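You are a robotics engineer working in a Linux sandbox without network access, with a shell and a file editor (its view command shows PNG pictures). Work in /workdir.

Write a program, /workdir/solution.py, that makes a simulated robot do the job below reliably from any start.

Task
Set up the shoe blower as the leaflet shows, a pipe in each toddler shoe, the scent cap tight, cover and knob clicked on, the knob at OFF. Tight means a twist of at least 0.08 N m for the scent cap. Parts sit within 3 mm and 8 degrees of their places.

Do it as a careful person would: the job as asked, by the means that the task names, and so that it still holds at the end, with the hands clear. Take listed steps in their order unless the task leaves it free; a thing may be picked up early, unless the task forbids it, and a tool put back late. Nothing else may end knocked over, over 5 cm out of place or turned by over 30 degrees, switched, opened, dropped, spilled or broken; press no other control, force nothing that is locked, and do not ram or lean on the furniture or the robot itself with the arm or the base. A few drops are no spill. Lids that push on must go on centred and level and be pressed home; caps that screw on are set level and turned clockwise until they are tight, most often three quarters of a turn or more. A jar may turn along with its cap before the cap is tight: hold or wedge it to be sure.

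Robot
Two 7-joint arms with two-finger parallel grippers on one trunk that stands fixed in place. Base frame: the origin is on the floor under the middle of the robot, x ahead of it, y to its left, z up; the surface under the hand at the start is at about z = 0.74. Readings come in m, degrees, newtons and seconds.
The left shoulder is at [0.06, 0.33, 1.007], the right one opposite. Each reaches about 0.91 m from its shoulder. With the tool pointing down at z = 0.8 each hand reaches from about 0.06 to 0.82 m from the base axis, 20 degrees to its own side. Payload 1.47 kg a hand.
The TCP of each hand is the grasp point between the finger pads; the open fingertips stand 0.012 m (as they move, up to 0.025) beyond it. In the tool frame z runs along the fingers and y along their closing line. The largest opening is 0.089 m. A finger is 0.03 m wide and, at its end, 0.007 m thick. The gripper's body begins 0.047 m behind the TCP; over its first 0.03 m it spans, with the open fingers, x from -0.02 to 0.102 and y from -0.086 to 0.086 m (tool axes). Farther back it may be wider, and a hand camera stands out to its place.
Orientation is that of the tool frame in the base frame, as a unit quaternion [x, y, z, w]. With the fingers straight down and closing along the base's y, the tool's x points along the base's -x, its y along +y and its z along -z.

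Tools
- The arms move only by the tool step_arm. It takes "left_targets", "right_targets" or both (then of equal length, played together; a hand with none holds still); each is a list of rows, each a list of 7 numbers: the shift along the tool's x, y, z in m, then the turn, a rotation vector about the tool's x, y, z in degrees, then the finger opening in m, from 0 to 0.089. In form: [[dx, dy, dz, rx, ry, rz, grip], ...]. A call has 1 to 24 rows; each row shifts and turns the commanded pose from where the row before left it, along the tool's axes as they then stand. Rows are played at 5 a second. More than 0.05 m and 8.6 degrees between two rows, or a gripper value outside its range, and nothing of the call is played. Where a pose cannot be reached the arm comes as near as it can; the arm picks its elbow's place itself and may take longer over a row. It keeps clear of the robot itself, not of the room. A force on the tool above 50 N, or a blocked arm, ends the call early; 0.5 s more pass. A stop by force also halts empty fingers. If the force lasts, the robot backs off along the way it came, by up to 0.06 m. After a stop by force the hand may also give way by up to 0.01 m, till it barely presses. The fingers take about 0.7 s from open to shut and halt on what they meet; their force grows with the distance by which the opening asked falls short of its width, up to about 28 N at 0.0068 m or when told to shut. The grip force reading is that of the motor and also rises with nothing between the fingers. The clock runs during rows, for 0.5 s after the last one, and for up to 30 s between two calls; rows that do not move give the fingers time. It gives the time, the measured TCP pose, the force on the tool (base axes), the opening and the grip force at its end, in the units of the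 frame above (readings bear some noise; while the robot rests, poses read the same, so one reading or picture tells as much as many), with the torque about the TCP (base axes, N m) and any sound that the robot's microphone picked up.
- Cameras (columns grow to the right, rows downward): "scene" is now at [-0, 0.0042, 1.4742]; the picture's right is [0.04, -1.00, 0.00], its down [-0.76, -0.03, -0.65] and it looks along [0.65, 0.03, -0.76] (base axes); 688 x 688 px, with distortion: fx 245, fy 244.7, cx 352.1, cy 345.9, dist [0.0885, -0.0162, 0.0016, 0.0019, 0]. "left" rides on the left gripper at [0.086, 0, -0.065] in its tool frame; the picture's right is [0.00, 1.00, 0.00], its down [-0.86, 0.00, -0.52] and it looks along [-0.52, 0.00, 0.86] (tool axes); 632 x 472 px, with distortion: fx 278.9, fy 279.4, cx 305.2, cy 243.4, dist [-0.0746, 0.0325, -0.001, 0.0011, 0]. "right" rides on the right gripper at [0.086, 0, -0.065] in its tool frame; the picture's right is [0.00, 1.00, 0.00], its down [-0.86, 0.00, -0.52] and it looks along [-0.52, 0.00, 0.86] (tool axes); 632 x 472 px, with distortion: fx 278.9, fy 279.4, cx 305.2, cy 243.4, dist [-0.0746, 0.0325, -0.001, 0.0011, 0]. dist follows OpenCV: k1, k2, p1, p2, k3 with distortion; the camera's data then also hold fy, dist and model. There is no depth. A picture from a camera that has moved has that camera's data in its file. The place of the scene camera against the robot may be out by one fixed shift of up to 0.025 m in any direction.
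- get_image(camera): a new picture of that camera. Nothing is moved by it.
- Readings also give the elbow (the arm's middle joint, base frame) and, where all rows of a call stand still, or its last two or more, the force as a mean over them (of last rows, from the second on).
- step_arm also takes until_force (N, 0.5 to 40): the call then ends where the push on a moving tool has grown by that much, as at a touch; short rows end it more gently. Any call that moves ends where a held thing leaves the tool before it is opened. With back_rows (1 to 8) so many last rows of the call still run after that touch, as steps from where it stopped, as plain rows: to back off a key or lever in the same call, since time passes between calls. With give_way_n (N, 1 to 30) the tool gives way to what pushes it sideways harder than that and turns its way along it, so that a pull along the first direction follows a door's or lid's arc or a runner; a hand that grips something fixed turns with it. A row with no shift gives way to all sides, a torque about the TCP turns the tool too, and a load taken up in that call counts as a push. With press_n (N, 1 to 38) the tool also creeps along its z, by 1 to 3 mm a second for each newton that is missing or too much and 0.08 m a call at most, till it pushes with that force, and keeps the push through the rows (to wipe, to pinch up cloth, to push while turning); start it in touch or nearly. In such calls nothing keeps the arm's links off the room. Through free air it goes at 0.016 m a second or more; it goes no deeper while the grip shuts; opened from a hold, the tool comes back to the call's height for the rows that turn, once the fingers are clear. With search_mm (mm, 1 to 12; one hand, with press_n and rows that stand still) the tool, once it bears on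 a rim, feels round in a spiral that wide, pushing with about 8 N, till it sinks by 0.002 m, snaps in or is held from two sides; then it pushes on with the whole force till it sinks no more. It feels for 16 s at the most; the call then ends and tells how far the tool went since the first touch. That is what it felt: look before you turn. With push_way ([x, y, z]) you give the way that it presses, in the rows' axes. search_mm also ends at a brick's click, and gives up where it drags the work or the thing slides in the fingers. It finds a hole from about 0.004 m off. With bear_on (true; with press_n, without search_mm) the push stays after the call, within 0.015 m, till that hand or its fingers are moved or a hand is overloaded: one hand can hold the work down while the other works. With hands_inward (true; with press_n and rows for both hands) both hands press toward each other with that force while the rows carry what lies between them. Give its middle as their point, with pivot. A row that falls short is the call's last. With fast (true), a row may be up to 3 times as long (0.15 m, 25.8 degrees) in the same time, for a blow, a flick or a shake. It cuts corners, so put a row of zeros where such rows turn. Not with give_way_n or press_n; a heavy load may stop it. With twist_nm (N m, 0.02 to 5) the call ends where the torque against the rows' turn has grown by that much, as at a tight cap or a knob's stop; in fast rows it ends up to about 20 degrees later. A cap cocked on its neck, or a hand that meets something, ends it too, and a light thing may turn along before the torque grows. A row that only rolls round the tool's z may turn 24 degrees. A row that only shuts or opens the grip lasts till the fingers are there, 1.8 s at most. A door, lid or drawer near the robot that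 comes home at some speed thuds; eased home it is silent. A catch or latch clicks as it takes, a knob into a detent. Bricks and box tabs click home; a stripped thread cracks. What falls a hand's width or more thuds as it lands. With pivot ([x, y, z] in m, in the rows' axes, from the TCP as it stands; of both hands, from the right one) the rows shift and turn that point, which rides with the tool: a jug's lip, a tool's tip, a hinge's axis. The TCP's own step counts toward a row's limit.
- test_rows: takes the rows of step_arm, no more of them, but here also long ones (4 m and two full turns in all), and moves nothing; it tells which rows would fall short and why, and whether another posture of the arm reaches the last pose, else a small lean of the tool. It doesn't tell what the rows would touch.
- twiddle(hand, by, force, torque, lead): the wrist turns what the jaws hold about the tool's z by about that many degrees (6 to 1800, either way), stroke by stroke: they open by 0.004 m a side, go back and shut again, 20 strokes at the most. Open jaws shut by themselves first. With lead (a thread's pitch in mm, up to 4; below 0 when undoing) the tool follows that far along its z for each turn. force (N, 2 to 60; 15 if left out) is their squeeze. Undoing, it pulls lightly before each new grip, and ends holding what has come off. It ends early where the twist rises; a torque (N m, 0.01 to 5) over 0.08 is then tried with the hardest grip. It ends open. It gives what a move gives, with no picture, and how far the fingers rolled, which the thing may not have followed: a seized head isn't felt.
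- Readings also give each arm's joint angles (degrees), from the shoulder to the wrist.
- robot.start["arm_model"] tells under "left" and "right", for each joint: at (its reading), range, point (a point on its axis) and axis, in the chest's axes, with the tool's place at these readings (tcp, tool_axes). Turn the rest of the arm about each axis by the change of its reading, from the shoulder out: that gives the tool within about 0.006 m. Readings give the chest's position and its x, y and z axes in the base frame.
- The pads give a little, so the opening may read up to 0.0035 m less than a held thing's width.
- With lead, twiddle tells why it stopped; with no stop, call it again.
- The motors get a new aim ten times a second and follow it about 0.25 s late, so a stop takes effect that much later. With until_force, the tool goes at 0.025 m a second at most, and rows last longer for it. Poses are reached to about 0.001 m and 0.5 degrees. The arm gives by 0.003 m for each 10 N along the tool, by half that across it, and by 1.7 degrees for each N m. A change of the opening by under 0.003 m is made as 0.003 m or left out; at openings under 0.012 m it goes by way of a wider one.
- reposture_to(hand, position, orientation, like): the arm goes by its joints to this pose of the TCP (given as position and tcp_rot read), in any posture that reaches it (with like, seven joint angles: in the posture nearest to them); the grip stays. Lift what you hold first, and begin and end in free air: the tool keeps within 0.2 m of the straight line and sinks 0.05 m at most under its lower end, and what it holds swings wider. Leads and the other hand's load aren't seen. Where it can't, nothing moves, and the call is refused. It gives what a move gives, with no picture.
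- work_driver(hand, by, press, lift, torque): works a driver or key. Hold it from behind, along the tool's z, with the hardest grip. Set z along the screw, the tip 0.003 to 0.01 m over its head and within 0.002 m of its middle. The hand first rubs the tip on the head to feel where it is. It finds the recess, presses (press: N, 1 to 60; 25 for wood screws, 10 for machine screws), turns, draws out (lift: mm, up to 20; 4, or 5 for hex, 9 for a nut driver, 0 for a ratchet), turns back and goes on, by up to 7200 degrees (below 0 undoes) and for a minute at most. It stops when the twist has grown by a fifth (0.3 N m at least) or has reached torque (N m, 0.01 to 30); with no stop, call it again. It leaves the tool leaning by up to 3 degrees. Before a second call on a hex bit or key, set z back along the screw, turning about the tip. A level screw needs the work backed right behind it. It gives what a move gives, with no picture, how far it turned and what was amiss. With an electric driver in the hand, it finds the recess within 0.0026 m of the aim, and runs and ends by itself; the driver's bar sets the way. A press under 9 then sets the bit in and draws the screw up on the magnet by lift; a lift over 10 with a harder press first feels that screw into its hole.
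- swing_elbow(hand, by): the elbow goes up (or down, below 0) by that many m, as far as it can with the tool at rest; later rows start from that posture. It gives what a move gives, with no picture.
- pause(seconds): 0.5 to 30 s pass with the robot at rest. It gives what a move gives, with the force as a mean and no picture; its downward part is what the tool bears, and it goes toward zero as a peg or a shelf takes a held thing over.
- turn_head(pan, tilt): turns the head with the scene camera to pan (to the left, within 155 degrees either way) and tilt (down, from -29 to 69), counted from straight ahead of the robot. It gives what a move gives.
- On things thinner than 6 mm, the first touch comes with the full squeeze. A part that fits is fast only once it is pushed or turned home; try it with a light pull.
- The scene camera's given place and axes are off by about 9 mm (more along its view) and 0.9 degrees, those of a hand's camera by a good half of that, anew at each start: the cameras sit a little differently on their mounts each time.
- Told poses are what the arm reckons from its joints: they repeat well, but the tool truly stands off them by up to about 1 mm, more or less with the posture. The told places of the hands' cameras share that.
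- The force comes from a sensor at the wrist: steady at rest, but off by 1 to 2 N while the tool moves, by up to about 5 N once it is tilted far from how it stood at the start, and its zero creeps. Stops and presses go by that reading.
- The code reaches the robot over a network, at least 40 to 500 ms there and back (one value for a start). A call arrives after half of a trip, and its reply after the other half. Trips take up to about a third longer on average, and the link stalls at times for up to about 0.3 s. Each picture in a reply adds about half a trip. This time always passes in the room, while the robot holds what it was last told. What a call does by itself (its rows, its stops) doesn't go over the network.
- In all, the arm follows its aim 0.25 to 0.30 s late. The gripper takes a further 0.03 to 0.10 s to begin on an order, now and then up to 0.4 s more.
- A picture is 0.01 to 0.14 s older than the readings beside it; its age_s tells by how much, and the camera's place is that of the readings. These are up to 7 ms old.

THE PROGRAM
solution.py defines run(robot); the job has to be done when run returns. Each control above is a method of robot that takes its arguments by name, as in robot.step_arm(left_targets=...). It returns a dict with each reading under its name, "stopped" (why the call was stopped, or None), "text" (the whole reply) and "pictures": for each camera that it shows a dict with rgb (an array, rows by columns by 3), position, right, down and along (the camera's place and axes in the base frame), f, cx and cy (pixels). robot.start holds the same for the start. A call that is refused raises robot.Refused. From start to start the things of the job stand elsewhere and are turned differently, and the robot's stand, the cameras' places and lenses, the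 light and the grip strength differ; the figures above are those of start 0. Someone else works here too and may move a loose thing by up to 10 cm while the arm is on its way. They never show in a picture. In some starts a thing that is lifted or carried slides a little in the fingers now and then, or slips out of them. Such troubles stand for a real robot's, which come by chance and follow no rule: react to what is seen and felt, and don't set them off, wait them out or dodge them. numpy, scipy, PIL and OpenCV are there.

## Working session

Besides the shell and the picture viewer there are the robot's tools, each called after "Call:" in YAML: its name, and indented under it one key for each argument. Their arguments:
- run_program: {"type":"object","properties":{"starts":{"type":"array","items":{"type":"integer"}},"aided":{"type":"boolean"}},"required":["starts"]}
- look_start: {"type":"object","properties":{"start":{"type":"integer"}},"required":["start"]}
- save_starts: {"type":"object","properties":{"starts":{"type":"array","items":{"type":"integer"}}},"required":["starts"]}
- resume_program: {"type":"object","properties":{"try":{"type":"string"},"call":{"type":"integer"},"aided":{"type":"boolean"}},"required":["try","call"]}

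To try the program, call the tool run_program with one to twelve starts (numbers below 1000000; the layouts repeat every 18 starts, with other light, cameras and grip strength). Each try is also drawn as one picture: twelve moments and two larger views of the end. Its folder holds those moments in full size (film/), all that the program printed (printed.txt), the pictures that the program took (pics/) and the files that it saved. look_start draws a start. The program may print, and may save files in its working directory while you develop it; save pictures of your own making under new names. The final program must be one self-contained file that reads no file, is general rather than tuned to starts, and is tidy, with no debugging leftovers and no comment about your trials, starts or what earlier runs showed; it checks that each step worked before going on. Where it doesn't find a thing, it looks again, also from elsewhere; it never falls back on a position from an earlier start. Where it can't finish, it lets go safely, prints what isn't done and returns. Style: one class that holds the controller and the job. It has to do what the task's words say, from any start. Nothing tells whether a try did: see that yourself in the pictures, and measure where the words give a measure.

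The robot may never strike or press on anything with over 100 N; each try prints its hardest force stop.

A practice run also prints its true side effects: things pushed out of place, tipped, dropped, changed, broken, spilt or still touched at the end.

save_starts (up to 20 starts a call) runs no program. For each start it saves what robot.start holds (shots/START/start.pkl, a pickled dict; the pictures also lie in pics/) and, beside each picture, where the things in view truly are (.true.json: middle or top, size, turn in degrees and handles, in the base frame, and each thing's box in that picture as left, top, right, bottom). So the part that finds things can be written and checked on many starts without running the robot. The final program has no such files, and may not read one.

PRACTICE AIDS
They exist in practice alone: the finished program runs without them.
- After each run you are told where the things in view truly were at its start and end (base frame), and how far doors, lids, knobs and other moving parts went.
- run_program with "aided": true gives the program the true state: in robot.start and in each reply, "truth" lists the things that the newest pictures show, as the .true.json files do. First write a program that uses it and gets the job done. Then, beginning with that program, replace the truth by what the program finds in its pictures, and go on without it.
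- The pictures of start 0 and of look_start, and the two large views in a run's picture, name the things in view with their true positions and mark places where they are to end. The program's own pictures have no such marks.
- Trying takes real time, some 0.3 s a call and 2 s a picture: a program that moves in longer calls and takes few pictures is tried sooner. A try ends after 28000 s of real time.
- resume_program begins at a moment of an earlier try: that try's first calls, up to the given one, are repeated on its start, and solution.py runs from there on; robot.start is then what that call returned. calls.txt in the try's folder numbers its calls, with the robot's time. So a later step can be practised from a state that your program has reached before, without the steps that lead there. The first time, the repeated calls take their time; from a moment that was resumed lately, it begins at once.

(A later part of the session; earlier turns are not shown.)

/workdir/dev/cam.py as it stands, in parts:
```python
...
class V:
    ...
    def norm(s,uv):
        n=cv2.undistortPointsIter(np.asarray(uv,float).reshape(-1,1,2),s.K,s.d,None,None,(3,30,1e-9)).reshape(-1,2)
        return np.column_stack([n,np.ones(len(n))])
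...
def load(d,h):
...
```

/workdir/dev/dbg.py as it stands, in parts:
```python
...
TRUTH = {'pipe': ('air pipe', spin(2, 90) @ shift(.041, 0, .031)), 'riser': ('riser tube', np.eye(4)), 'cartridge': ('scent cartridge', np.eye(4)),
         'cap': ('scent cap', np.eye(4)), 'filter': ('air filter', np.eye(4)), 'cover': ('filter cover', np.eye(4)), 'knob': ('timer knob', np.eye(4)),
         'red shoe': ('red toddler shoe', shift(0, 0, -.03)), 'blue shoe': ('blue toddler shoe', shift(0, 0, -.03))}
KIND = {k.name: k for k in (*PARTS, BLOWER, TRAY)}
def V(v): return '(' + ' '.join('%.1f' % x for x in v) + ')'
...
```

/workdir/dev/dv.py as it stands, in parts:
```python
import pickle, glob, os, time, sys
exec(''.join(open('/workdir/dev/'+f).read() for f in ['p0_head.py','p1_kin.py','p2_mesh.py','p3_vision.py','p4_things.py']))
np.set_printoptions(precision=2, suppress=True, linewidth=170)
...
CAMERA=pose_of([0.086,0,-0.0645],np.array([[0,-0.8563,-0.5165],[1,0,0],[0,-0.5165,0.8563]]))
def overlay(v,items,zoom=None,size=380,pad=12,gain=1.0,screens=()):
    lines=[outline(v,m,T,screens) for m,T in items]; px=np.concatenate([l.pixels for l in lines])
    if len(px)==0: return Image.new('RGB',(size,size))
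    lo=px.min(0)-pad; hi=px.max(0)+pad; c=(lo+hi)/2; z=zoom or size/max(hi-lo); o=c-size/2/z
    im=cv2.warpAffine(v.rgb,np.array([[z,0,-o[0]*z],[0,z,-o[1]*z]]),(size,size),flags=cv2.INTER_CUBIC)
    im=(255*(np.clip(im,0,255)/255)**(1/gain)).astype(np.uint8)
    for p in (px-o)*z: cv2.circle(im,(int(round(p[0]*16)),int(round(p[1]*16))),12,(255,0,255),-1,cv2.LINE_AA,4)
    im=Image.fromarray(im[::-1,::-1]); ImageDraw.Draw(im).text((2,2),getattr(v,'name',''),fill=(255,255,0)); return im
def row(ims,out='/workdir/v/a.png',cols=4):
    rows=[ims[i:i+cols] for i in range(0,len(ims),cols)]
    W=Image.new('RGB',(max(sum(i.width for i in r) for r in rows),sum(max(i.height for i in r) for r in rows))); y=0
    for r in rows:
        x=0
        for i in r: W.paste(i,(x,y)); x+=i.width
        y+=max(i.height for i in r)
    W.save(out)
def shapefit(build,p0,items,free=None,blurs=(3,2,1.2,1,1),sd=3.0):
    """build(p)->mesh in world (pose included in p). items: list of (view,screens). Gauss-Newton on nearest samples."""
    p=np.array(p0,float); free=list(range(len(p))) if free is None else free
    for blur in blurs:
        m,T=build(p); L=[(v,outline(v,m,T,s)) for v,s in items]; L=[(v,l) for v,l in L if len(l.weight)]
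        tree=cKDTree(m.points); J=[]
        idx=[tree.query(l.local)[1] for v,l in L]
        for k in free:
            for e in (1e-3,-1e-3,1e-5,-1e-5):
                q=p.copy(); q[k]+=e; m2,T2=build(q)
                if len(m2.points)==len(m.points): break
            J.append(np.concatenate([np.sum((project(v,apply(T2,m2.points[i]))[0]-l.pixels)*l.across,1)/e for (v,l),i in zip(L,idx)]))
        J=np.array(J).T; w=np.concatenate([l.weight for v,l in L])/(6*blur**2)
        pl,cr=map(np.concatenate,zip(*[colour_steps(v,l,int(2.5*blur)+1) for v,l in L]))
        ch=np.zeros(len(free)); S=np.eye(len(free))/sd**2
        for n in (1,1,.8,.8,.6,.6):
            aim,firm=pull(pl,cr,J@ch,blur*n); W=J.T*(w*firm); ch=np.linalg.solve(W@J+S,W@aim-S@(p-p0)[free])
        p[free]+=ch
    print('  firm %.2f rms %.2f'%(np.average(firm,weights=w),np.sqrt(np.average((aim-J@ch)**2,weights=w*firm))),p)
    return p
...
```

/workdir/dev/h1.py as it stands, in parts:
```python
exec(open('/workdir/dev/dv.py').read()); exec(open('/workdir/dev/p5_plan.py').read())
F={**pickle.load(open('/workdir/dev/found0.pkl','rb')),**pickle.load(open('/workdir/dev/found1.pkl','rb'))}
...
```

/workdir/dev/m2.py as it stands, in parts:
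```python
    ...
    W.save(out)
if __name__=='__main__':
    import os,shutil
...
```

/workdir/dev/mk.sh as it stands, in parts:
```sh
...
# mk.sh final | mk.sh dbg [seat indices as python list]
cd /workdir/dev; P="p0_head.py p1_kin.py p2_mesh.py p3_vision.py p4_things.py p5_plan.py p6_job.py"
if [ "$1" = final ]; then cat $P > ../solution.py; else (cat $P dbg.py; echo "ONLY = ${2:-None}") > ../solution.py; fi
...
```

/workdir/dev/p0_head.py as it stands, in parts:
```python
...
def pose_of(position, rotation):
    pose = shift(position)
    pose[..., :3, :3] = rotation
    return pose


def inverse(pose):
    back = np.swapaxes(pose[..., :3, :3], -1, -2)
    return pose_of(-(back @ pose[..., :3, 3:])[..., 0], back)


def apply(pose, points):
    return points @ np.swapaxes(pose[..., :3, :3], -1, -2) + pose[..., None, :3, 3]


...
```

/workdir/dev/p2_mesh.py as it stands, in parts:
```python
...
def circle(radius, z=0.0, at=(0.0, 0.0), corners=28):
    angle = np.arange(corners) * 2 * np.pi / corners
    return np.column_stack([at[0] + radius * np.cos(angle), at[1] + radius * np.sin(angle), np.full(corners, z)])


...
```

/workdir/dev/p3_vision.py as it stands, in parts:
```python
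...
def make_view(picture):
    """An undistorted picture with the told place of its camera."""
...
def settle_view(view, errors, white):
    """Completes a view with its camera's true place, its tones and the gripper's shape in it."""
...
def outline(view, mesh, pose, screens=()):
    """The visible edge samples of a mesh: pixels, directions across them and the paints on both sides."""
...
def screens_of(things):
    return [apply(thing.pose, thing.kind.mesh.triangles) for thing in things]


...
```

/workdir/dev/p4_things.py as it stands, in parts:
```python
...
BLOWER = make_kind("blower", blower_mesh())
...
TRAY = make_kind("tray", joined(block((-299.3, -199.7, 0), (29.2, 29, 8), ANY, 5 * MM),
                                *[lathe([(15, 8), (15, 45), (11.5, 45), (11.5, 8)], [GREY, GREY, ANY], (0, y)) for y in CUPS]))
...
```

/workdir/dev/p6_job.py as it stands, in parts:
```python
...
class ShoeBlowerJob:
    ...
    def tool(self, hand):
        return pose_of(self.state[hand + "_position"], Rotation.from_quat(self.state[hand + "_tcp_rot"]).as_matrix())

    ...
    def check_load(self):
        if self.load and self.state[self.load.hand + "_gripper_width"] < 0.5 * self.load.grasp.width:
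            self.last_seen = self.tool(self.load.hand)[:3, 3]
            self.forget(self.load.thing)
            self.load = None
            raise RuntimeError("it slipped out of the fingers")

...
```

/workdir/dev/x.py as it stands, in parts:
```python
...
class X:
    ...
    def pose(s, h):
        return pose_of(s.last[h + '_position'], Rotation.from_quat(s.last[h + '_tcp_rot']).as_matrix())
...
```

View /workdir/runs/015_start4/film.png

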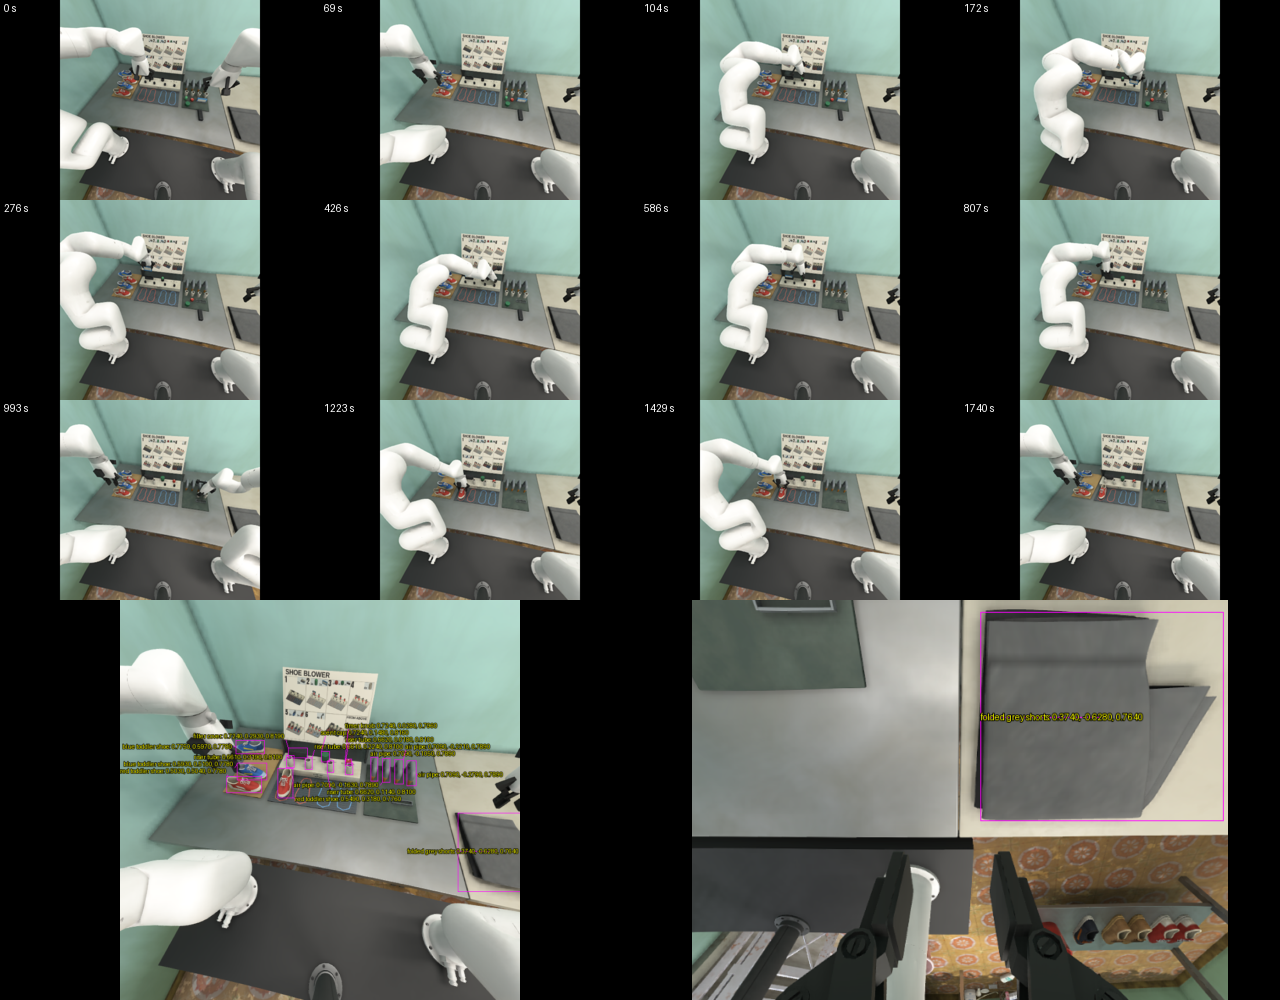

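```bash
cd /workdir && export OMP_NUM_THREADS=1 && cat > dev/o.py <<'EOF'
import pickle, glob, os, time, sys
exec(''.join(open('/workdir/dev/'+f).read() for f in ['p0_head.py','p1_kin.py','p2_mesh.py','p3_vision.py','p4_things.py','p5_plan.py','p6_job.py','dbg.py']))
from PIL import Image, ImageDraw
_s=open('/workdir/dev/dv.py').read(); exec(_s[_s.index('def overlay'):_s.index('def shapefit')])
def rundir(r): return sorted(glob.glob('/workdir/runs/%s'%(r if '_' in str(r) else '*_start%s'%r)))[-1]
def pic(r,n):
    p=pickle.load(open(rundir(r)+'/p%03d.pkl'%n,'rb')); p['rgb']=cv2.imdecode(p['rgb'],1); S=p['snap']; h=p['camera']; st=S['state']
    v=make_view(p); v.tool=pose_of(st[h+'_position'],Rotation.from_quat(st[h+'_tcp_rot']).as_matrix()); v.opening=st[h+'_gripper_width']; v.side=h
    settle_view(v,S['errors'][h],S['white'][h]); v.name='%s p%d'%(r,n); v.truth=p['truth']; v.state=st
    v.things=[Record(kind=KIND[k],pose=T) for k,T in S['things']]; v.held=None
    if S['load']: v.held=v.things[S['load']['index']]; v.hold=S['load']['hold']; v.held.pose=v.tool@v.hold
    return v
def others(v,t): return screens_of([k for k in v.things if k is not t])
def nearest(v,kind=None):
    c=apply(v.tool,np.array([[0,0,.04]]))[0]; return min([t for t in v.things if t.kind not in (BLOWER,TRAY) and kind in (None,t.kind.name)],key=lambda t:np.linalg.norm(t.pose[:3,3]-c))
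def show(items,size=330,cols=4,gain=1.3):
    ims=[]
    for r,n,*k in items:
        v=pic(r,n); t=v.held or nearest(v,*k); ims.append(overlay(v,[(t.kind.mesh,t.pose)],size=size,pad=30,gain=gain,screens=others(v,t)))
    row(ims,cols=cols)
def full(items,cols=2,marks=True):
    ims=[]
    for r,n in items:
        v=pic(r,n); im=np.clip(v.rgb,0,255).astype(np.uint8).copy()
        for t in v.things*marks:
            for p in outline(v,t.kind.mesh,t.pose,others(v,t)).pixels: cv2.circle(im,(int(p[0]*16),int(p[1]*16)),8,(255,0,255),-1,cv2.LINE_AA,4)
        im=Image.fromarray(im[::-1,::-1]); ImageDraw.Draw(im).text((2,2),v.name,fill=(255,255,0)); ims.append(im)
    row(ims,cols=cols)
if __name__=='__main__' and len(sys.argv)>2 and sys.argv[0].endswith('o.py'):
    (full if sys.argv[1]=='f' else show)([(a.split(':')[0],int(a.split(':')[1]),*a.split(':')[2:]) for a in sys.argv[2:]])
EOF
python3 dev/o.py s 4:11 4:12 4:18 4:19 4:20 4:36 4:37 4:49 4:77 4:91 4:104 4:105
```

```text
(no output)
```

View /workdir/v/a.png

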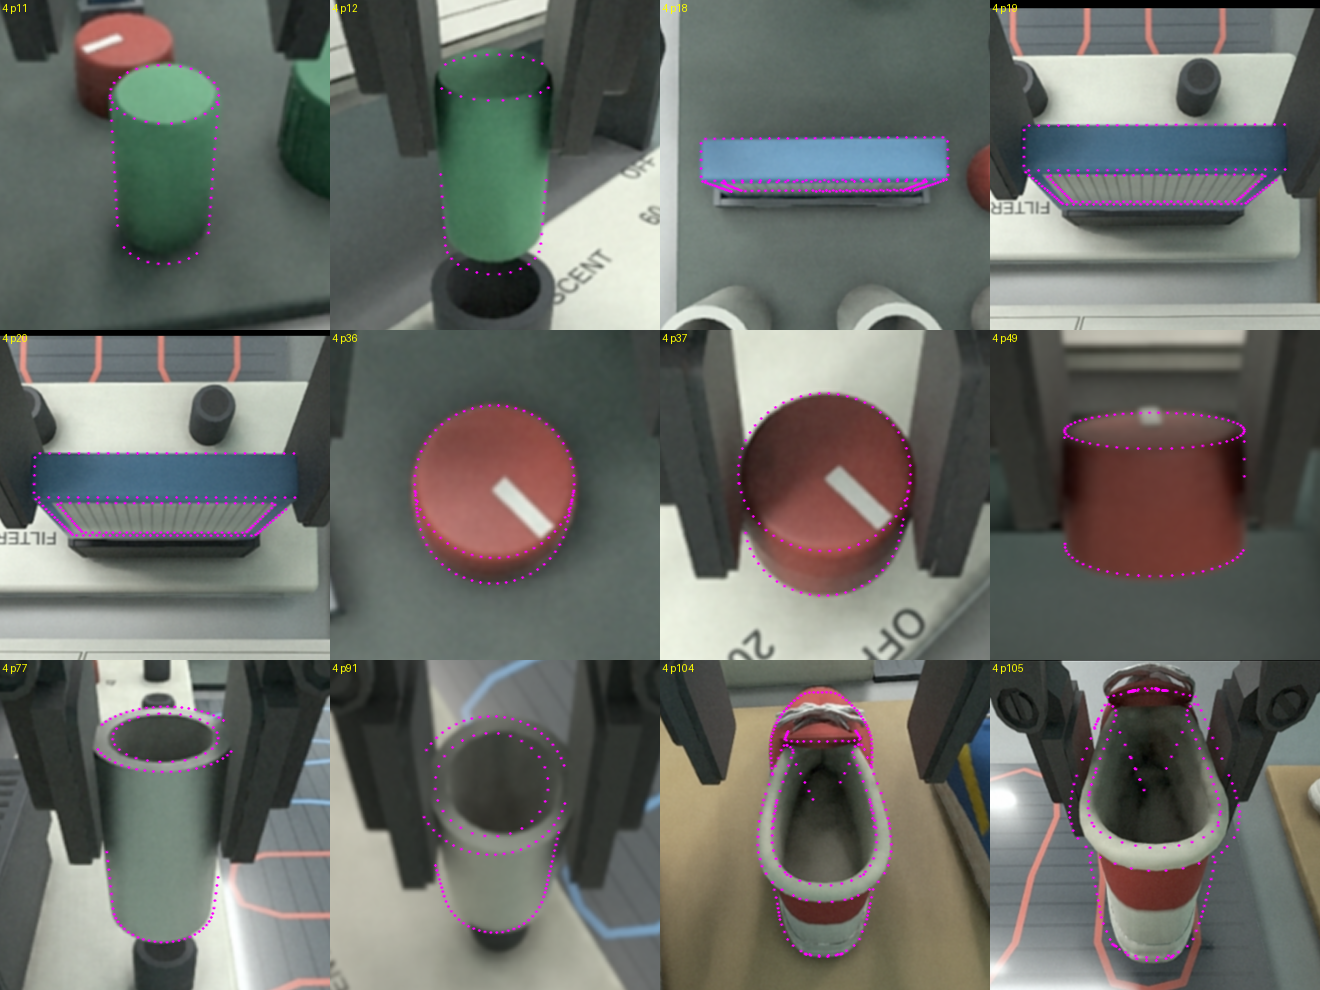

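```bash
cd /workdir && export OMP_NUM_THREADS=1 && cat > dev/slip.py <<'EOF'
exec(open('/workdir/dev/o.py').read())
for r in sys.argv[1:]:
    prev=None; ref=None; n=0; out=[]
    for f in sorted(glob.glob(rundir(r)+'/p*.pkl')):
        p=pickle.load(open(f,'rb')); S=p['snap']; h=p['camera']; st=S['state']
        if h=='scene': continue
        tool=pose_of(st[h+'_position'],Rotation.from_quat(st[h+'_tcp_rot']).as_matrix())
        if S['load'] and S['load']['hand']==h:
            L=S['load']; name,pose=S['things'][L['index']]
            if name=='knob': continue
            def tr(q,P): 
                c=apply(P,inverse(TRUTH[name][1])[None,:3,3])[0]; K=[k for k in q['truth'] if k['name']==TRUTH[name][0]]
                return min(K,key=lambda k:np.linalg.norm(c-k['centre'])) if K else None
            if ref is None:
                k=tr(prev,pose); n+=1
                if k is None: continue
                ref=apply(L['hold']@inverse(pose),np.array([k['centre']]))[0]; up=(L['hold']@inverse(pose))[:3,2]; t0=k['tilt']
            k=tr(p,tool@L['hold'])
            if k is None: continue
            c=apply(inverse(tool),np.array([k['centre']]))[0]; t=np.degrees(np.arccos(np.clip((tool[:3,:3]@up)[2],-1,1)))
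            if np.linalg.norm(c-ref)>.0022 or t0==0 and abs(t-k['tilt'])>2.5: out.append('%s %s tool%s base%s tilt %.0f/%d'%(f[-8:-4],name,V((c-ref)*1000),V(tool[:3,:3]@(c-ref)*1000),t,k['tilt']))
        else: ref=None
        prev=p
    print(r,n,'carries'); print('\n'.join('  '+o for o in out))
EOF
python3 dev/slip.py 4 16; grep -v '^ *[0-9]* *[0-9]* *\(fit\|! step {.until\)' runs/015_start16/log.txt | cut -c1-130 | head -75
```

```text
4 21 carries
  p091 riser tool(0.2 -2.8 -1.1) base(-2.5 1.2 1.1) tilt 1/2
  p092 riser tool(0.1 -2.0 -1.1) base(-1.8 0.7 1.1) tilt 1/1
16 31 carries
  p021 cartridge tool(0.0 0.8 0.3) base(-0.6 -0.5 -0.3) tilt 6/3
  p022 cartridge tool(0.4 1.1 0.6) base(-0.6 -1.0 -0.5) tilt 6/3
  p133 riser tool(-0.4 2.3 0.3) base(2.3 -0.4 -0.4) tilt 0/1
  p204 blue shoe tool(1.3 -0.5 1.3) base(-1.6 -0.4 -1.0) tilt 12/4
  p205 blue shoe tool(1.6 -0.4 1.7) base(-1.8 -0.4 -1.4) tilt 9/1
  p206 blue shoe tool(2.0 -0.3 0.9) base(-2.1 -0.2 -0.5) tilt 9/1
  p236 blue shoe tool(-4.8 1.0 -0.9) base(-4.8 -1.0 0.9) tilt 1/3
  p237 blue shoe tool(-5.2 1.9 -1.0) base(-5.1 -2.1 1.0) tilt 2/4
  p238 blue shoe tool(-4.5 1.8 -2.3) base(-4.5 -1.9 2.3) tilt 3/4
  44  26 SURVEY [ 662.5   68.5  740.1] 0.09 cpu19 red46 red46 blu46 blu40 ris67 ris63 ris62 ris59 fil39 cap57 car55 kno54 pip51 pi
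  44  26 PLAN cartridge L 4.4 w23 (-122.6 -254.6 29.2) l17>-107 h72 -> seat (62.0 -19.9 66.5) l20>-44 h135 cpu0
 115  70     ! step {'press_n': 36.0} the arm was blocked (hand on something outsid 
 120  74   put (1.2 -0.8 -2.9) 2.1
 130  81   NOTHOME cartridge 1.1 -1.3 6.6
 130  81 PLAN cartridge L 6.1 w23 (62.3 -18.8 65.2) l17>3 h163 -> seat (62.0 -19.9 66.5) l20>-44 h135 cpu0
 199 138   put (-7.9 14.7 -2.3) 0.7
 208 145   NOTHOME cartridge 5.8 3.3 15.3
 208 145 PLAN cartridge L 4.4 w23 (58.5 -15.4 69.8) l27>-88 h55 -> seat (62.0 -19.9 66.5) l20>-44 h135 cpu0
cartridge: it has moved
 216 149 PLAN cartridge L 4.5 w23 (57.9 -7.3 69.8) l34>-76 h-92 -> seat (62.0 -19.9 66.5) l20>15 h15 cpu0
cartridge: it isn't where it was
 223 153   SEARCH cartridge (62.4 -2.7 69.8)
 240 162   FOUND (59.0 -11.5 82.5) t37 0.58 T(1.5 2.1 -1.4) t37/40 p29
 240 162 PLAN cartridge L 4.5 w23 (59.0 -11.5 82.5) l28>-53 h165 -> seat (62.0 -19.9 66.5) l10>0 h0 cpu0
cartridge: it has moved
 246 165 PLAN cartridge L 4.8 w23 (56.6 -13.1 82.5) l27>-54 h-78 -> seat (62.0 -19.9 66.5) l10>-44 h135 cpu0
 304 212     ! step {'press_n': 36.0} the arm was blocked; the commanded pose is no 
 307 213   put (-10.1 9.6 1.6) 1.8
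 315 220   NOTHOME cartridge 5.6 1.9 12.7
 315 220 PLAN cartridge L 4.9 w23 (57.1 -17.2 68.4) l13>-74 h42 -> seat (62.0 -19.9 66.5) l10>-44 h135 cpu0
cartridge: it has moved
 323 223 PLAN cartridge R 5.5 w23 (60.6 -21.9 68.4) l26>67 h-84 -> seat (62.0 -19.9 66.5) l30>15 h-164 cpu0
cartridge: the fingers met something
 344 240 PLAN cartridge R 5.9 w23 (64.1 -22.1 68.5) l25>68 h94 -> seat (62.0 -19.9 66.5) l30>15 h15 cpu0
cartridge: it isn't where it was
 350 243   SEARCH cartridge (62.2 -23.9 67.8)
 368 253   FOUND (55.8 -12.2 82.5) t116 0.64 T(1.3 1.3 -0.4) t64/64 p46
 368 253 PLAN cartridge L 6.2 w23 (55.8 -12.2 82.5) l24>-53 h-42 -> seat (62.0 -19.9 66.5) l40>-14 h165 cpu0
 393 271     REFUSED reposture_to it found no way there; nothing moved
 409 287     ! step {'press_n': 8, 'search_mm': 5} it sank and bears again, or is held from two  
 417 287     SPIRAL [[-0.0011, 0.0011, -0.0064]]
 435 298   put (0.6 0.5 -2.5) 1.5
 443 306   HOME cartridge 0.9 -1.3 2.0
 443 306 PLAN filter R 7.0 w13 (-119.4 -410.3 30.9) l2>170 h89 -> station (-300.0 -68.5 22.4) l0>-60 h-60 cpu0
 483 340   put (0.2 0.0 -0.6) 0.3
 485 342 PLAN filter L 3.9 w79 (-299.7 -68.4 21.8) l9>-149 h-149 -> seat (61.8 125.1 67.4) l10>0 h0 cpu0
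 544 389   put (0.0 1.0 0.3) 3.5
 553 396   HOME filter 1.3 1.3 3.2
 553 396 PLAN knob R 5.3 w31 (-108.6 -318.6 18.2) l11>1 h-8 -> seat (62.2 -139.9 55.2) l10>-14 h-14 cpu0
 593 432     ! step {'press_n': 8, 'search_mm': 5} it sank and bears again, or is held from two  
 600 432     SPIRAL [[-0.0009, -0.0007, 0.0001]]
 605 436     ! step {'press_n': 18.0}  snap
 614 441   put (-0.9 -0.7 0.5) 2.3
 626 449   NOTHOME knob 0.5 1.1 5.0
 626 449 PLAN knob R 5.7 w31 (61.7 -139.9 56.3) l21>48 h-129 -> seat (62.2 -139.9 55.2) l20>45 h-134 cpu0
 646 467     ! step {}  pop
 692 509   put (2.8 3.5 -8.1) 0.8
 699 516   NOTHOME knob 12.6 3.9 31.2
 699 516 PLAN knob L 10.1 w31 (72.3 -132.3 59.2) l23>-69 h4 -> seat (62.2 -139.9 55.2) l30>0 h0 cpu2
 747 560     ! step {'press_n': 8, 'search_mm': 5} it sank and bears again, or is held from two  
 751 560     SPIRAL [[-0.0025, -0.0002, -0.0056]]
 763 568     ! step {'press_n': 36.0} the arm was blocked (hand on something outsid 
 769 571   put (-5.9 0.6 -2.6) 3.0
 780 578   NOTHOME knob 0.9 2.2 3.8
 780 578 PUSH knob
 802 590     ! step {'press_n': 36.0} the arm was blocked; the commanded pose is no 
 804 591     ! step {'press_n': 36.0}  snap
 822 604   NOTHOME knob 0.6 1.6 3.1
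 822 604 PUSH knob
 844 618     ! step {'press_n': 36.0} the arm was blocked; the commanded pose is no 
 858 628   NOTHOME knob 0.6 1.5 3.3
 858 628 PUSH knob
 881 642     ! step {'press_n': 36.0} the arm was blocked; the commanded pose is no 
 895 652   HOME knob 0.7 1.5 4.0
 895 652 PLAN cap L 3.2 w40 (-188.5 -279.7 22.8) l9>-136 h-136 -> seat (62.0 -19.9 82.0) l10>0 h0 cpu0
 939 687     ! step {'press_n': 8, 'search_mm': 5} it sank and bears again, or is held from two  
 947 687     SPIRAL [[-0.0025, -0.0014, -0.0043]]
 957 694   put (-3.2 -1.8 2.1) 1.9
 968 701   NOTHOME cap 0.4 5.6 1.2
 995 723     twist l l22>46 h-134 120/120 z79.3 False
1019 737     twist l l21>46 h-134 119/120 z77.9 False
1041 750     twist l l21>45 h-134 119/120 z76.3 False
1064 763     twist l l22>45 h-134 120/120 z75.0 False
1086 777     twist l l22>46 h-134 82/120 z74.1 True
```

```bash
cd /workdir && for r in 4 16; do awk '/PLAN red shoe/{f=1} f' runs/015_start$r/log.txt | grep -v 'until_force' | cut -c10-110 | grep 'exam\|HOME\|PLAN\|shoe:' | head -24; echo; done; grep anchor runs/015_start4/moves.txt | tr -d '\n' | sed 's/ *anchor//g' | cut -c1-900; echo; awk '$1>=57 && $1<=68' runs/015_start4/moves.txt | cut -c1-150;  awk '$1>=340 && $1<=353' runs/015_start4/moves.txt | cut -c1-150
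```

```text
PLAN red shoe L 3.1 w44 (20.6 332.7 10.1) l0>-82 h-92 -> seat (-122.8 150.2 6.0) l0>5 h179 cpu1
    fit exam p109 0.45 (9.4 0.8 2.6) 1.6 T(0.4 -0.4 1.3) t0/0
  NOTHOME red shoe 9.0 1.3 1.6
PLAN red shoe L 3.1 w44 (-113.9 151.2 7.2) l0>-166 h178 -> seat (-122.8 150.2 6.0) l0>5 h179 cpu0
    fit exam p117 0.45 (9.7 1.3 1.9) 1.8 T(0.5 -0.4 1.3) t0/0
  NOTHOME red shoe 9.1 1.3 1.7
PLAN red shoe L 3.1 w44 (-113.7 151.2 7.3) l0>-172 h178 -> seat (-122.8 150.2 6.0) l0>5 h179 cpu0
    fit exam p125 0.46 (9.2 2.0 2.9) 2.6 T(0.2 0.4 1.3) t0/0
  NOTHOME red shoe 8.8 1.3 2.4
PLAN red shoe L 3.1 w44 (-114.0 150.9 7.3) l0>-151 h177 -> seat (-122.8 150.2 6.0) l0>5 h179 cpu1
    fit exam p133 0.45 (9.2 -1.6 0.6) 2.5 T(-0.1 -0.6 1.3) t0/0
  NOTHOME red shoe 8.7 1.3 2.4
PLAN red shoe L 3.1 w44 (-114.4 147.9 7.3) l0>-148 h-177 -> seat (-122.8 150.2 6.0) l0>5 h179 cpu0
    fit exam p141 0.48 (10.0 0.5 2.7) 1.3 T(0.2 -0.1 1.3) t0/0
  NOTHOME red shoe 9.7 1.3 1.4
PLAN red shoe L 3.1 w44 (-113.1 150.5 7.3) l0>-162 h178 -> seat (-122.8 150.2 6.0) l0>5 h179 cpu0
     fit exam p149 0.47 (9.5 1.4 2.3) 1.5 T(-0.1 0.1 1.3) t0/0
   NOTHOME red shoe 8.4 1.3 1.3
 PLAN red shoe L 3.1 w44 (-114.4 150.8 7.3) l0>167 h178 -> seat (-122.8 150.2 6.0) l0>5 h179 cpu0
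     fit exam p157 0.43 (9.7 -1.3 2.1) 0.6 T(-0.1 0.3 1.2) t0/0
   NOTHOME red shoe 9.6 1.2 0.5
 PLAN red shoe L 3.1 w44 (-113.3 148.8 7.2) l0>-123 h179 -> seat (-122.8 150.2 6.0) l0>5 h179 cpu0
     fit exam p165 0.43 (9.4 0.1 2.9) 0.4 T(0.1 -0.1 1.3) t0/0
   NOTHOME red shoe 8.8 1.3 0.6

 PLAN red shoe L 3.1 w44 (-160.7 341.2 8.8) l0>28 h-85 -> seat (-123.2 149.8 6.0) l0>-7 h-179 cpu1
     fit exam p151 0.42 (10.0 -2.9 4.4) 1.2 T(0.8 -0.2 1.4) t1/0
   NOTHOME red shoe 8.9 1.4 1.0
 PLAN red shoe L 3.1 w44 (-114.8 147.0 7.4) l0>-106 h-179 -> seat (-123.2 149.8 6.0) l0>-7 h-179 cpu0
     fit exam p159 0.43 (8.3 -0.8 5.6) 1.5 T(0.6 -0.2 1.5) t1/0
   NOTHOME red shoe 6.4 1.5 1.6
 PLAN red shoe L 3.1 w44 (-116.9 149.0 7.4) l0>-96 h178 -> seat (-123.2 149.8 6.0) l0>-7 h-179 cpu0
     fit exam p167 0.43 (9.8 -2.6 3.0) 1.1 T(0.2 0.0 1.3) t0/0
   NOTHOME red shoe 9.1 1.2 1.2
 PLAN red shoe L 3.1 w44 (-114.4 147.6 7.2) l0>165 h-178 -> seat (-123.2 149.8 6.0) l0>-7 h-179 cpu0
     fit exam p175 0.44 (9.5 -2.1 5.0) 0.9 T(1.0 -0.4 1.3) t1/0
   NOTHOME red shoe 8.4 1.2 1.1
 PLAN red shoe L 3.1 w44 (-115.5 146.5 7.2) l1>-93 h179 -> seat (-123.2 149.8 6.0) l0>-7 h-179 cpu0
     fit exam p183 0.45 (9.9 -2.0 3.7) 1.0 T(0.4 -0.3 1.5) t0/0
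   NOTHOME red shoe 8.5 1.4 1.0
 PLAN red shoe L 3.1 w44 (-115.2 147.1 7.4) l0>-138 h-179 -> seat (-123.2 149.8 6.0) l0>-7 h-179 cpu1
 PLAN red shoe L 3.3 w44 (-118.8 150.0 7.3) l0>-157 h0 -> seat (-123.2 149.8 6.0) l0>-7 h0 cpu1
     fit exam p198 0.46 (1.2 -0.3 -1.6) 2.7 T(1.3 0.5 -1.0) t2/0
   HOME red shoe 1.0 -1.0 3.3
 PLAN blue shoe L 3.1 w44 (-70.6 350.3 9.3) l0>-28 h87 -> seat (-122.8 -150.2 6.0) l0>-7 h0 cpu1
     fit exam p208 0.43 (-3.6 0.9 7.2) 0.6 T(3.5 0.0 0.9) t1/0
   NOTHOME blue shoe 5.5 0.8 0.7
 PLAN blue shoe R 3.1 w44 (-128.1 -148.8 6.8) l0>-111 h-179 -> seat (-122.8 -150.2 6.0) l0>-7 h-179 c
     fit exam p216 0.37 (11.6 0.6 6.2) 0.5 T(3.2 -0.2 1.2) t0/0

 (0.1 -0.0 -0.6) (0.1 -0.0 -0.4) (0.0 0.1 -0.3) (0.0 -0.2 -1.0) (0.8 0.0 -0.5) (1.0 -0.0 -0.4) (1.1 0.1 0.4) (1.2 -0.1 0.4) (1.1 0.1 -0.3) (0.8 -0.4 -0.7) (0.7 -0.0 -0.6) (0.6 -0.0 -0.8) (0.7 -0.2 -0.4) (0.2 -0.4 -0.9) (0.2 -0.2 -0.7) (0.2 -0.3 -1.0) (-0.3 -0.6 -0.4) (-0.0 -0.3 -0.1) (0.1 -0.5 0.2) (0.4 -0.5 0.2) (-0.0 -0.4 -0.8) (0.9 0.6 0.4) (0.5 0.6 0.6) (0.7 0.4 0.7) (0.7 0.7 0.8) (0.6 0.6 0.3) (0.1 -0.0 0.0) (-0.3 -0.2 -0.4) (-0.2 0.2 -0.6) (-0.0 -0.2 -0.7) (0.2 -0.5 -0.9) (0.3 -0.2 -0.9) (0.0 -0.4 0.1) (0.3 -0.1 -0.7) (0.3 0.0 -0.8) (0.2 -0.2 -1.0) (0.4 -0.3 -0.7) (0.3 0.3 0.3) (0.2 0.2 0.4) (-0.1 -0.1 0.5) (0.4 -0.2 -0.5) (-0.2 -0.7 0.1) (-0.2 -0.6 0.4) (-0.2 -0.7 0.2) (-0.1 -0.2 0.4) (0.7 -0.0 0.2) (0.3 0.0 0.2) (0.5 0.3 -0.1) (0.4 -0.1 0.4) (0.5 0.0 0.6) (0.3 -0.4 0.1) (0.3 -0.2 0.1) (0.3 0.0 -0.2) (0.5 0.2 0.4) (0.5 0.3 0.5) (0.7 0.1 0.6) (0.4 -0.0 0.2) (0.2 -0.4 0.4) (0.4 0.0 

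57 104 step l {'until_force': 2.5} (58.1 -16.1 126.3) F (0.1 0.0 0.7) M [0.04, 0.03, -0.01] w23.5  the force on the tool changed by as much as w 
58 106 step l {'press_n': 3} (58.2 -16.2 126.3) F (-0.8 0.4 3.6) M [0.05, 0.1, -0.01] w23.5   
59 114 step l {'press_n': 8, 'search_mm': 5} (59.8 -20.2 114.9) F (0.9 0.4 0.4) M [0.03, -0.06, -0.02] w23.5  it sank and bears again, or is held from
60 116 step l {'press_n': 4} (59.6 -20.1 114.8) F (0.4 -0.1 3.7) M [0.05, 0.03, -0.05] w23.5   
61 118 step l {'press_n': 7.0} (59.7 -20.4 114.8) F (-0.7 -0.1 7.1) M [0.03, 0.06, -0.02] w23.5   
62 119 step l {'press_n': 12.0} (59.8 -20.3 111.0) F (-0.8 0.2 9.2) M [0.05, 0.08, -0.01] w23.5   
63 121 step l {'press_n': 18.0} (59.9 -20.2 100.0) F (-3.6 1.0 14.3) M [0.07, 0.23, -0.02] w23.5   
64 123 step l {'press_n': 24.0} (59.7 -20.1 99.9) F (-0.1 0.2 22.6) M [0.02, 0.27, -0.06] w23.5   
65 125 step l {'press_n': np.float64(7.433333333333334)} (59.5 -19.9 99.9) F (1.8 0.2 9.2) M [0.0, 0.2, -0.02] w23.5   
66 127 step l {'press_n': np.float64(2.9666666666666663)} (59.6 -20.1 100.0) F (1.5 0.1 3.3) M [-0.04, 0.06, -0.03] w23.5   
67 128 step l  (59.6 -20.1 100.0) F (0.7 -0.1 1.3) M [-0.02, 0.02, -0.02] w23.5   
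68 129 step l  (59.5 -20.1 99.7) F (-0.1 0.2 0.6) M [0.02, 0.01, -0.02] w35.6   
340 516 step r {'until_force': 2.5} (54.6 -140.8 80.6) F (-0.8 0.4 1.3) M [-0.01, 0.07, 0.0] w31.6  the force on the tool changed by as much as w 
341 518 step r {'press_n': 3} (54.7 -140.8 80.6) F (-0.4 0.1 3.1) M [0.0, 0.06, 0.0] w31.6   
342 520 step r {'press_n': 7.0} (54.6 -140.9 80.4) F (-0.3 0.4 6.0) M [0.03, -0.01, 0.0] w31.6   
343 522 step r {'press_n': 12.0} (54.4 -140.7 80.2) F (-1.8 -0.9 12.2) M [0.02, 0.0, 0.0] w31.6   
344 524 step r {'press_n': 18.0} (53.9 -140.7 80.0) F (-1.0 -0.1 17.5) M [0.0, -0.03, -0.01] w31.6   
345 526 step r {'press_n': 24.0} (53.4 -141.1 79.0) F (-1.0 -0.9 22.2) M [-0.05, -0.07, 0.01] w31.3   snap
346 528 step r {'press_n': 30.0} (53.1 -141.1 78.9) F (-0.1 -0.5 29.5) M [-0.14, -0.06, 0.01] w31.3   
347 530 step r {'press_n': 34.0} (52.9 -141.2 78.7) F (0.2 -0.3 33.1) M [-0.11, -0.17, -0.02] w31.6   
348 532 step r {'press_n': 36.0} (52.7 -141.3 78.4) F (-2.4 -0.6 4.2) M [-0.03, 0.1, 0.0] w31.6  the arm was blocked; the commanded pose is no 
349 533 step r  (52.6 -141.3 78.4) F (4.3 2.6 -0.7) M [0.04, 0.01, 0.0] w31.6   
350 534 step r  (52.8 -141.2 78.5) F (-4.0 -1.9 2.5) M [-0.08, 0.11, -0.03] w31.6   
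351 535 step r  (52.6 -141.2 78.5) F (4.3 2.8 -1.7) M [-0.08, 0.03, -0.02] w31.6   
352 536 step r  (52.7 -141.1 78.5) F (-5.8 -3.1 3.4) M [-0.12, 0.14, -0.02] w31.6   
353 538 step r  (52.7 -141.2 78.5) F (-0.1 0.3 0.8) M [-0.04, 0.05, -0.01] w43.2   
```

```bash
cd /workdir; wc -l dev/p*.py dev/dbg.py; cat dev/mk.sh
```

```text
   95 dev/p0_head.py
   55 dev/p1_kin.py
  108 dev/p2_mesh.py
  328 dev/p3_vision.py
  181 dev/p4_things.py
  184 dev/p5_plan.py
  649 dev/p6_job.py
   85 dev/dbg.py
 1685 total
#!/bin/bash
# mk.sh final | mk.sh dbg [seat indices as python list]
cd /workdir/dev; P="p0_head.py p1_kin.py p2_mesh.py p3_vision.py p4_things.py p5_plan.py p6_job.py"
if [ "$1" = final ]; then cat $P > ../solution.py; else (cat $P dbg.py; echo "ONLY = ${2:-None}") > ../solution.py; fi
cd ..; python3 -c "import solution" && wc -l solution.py
```

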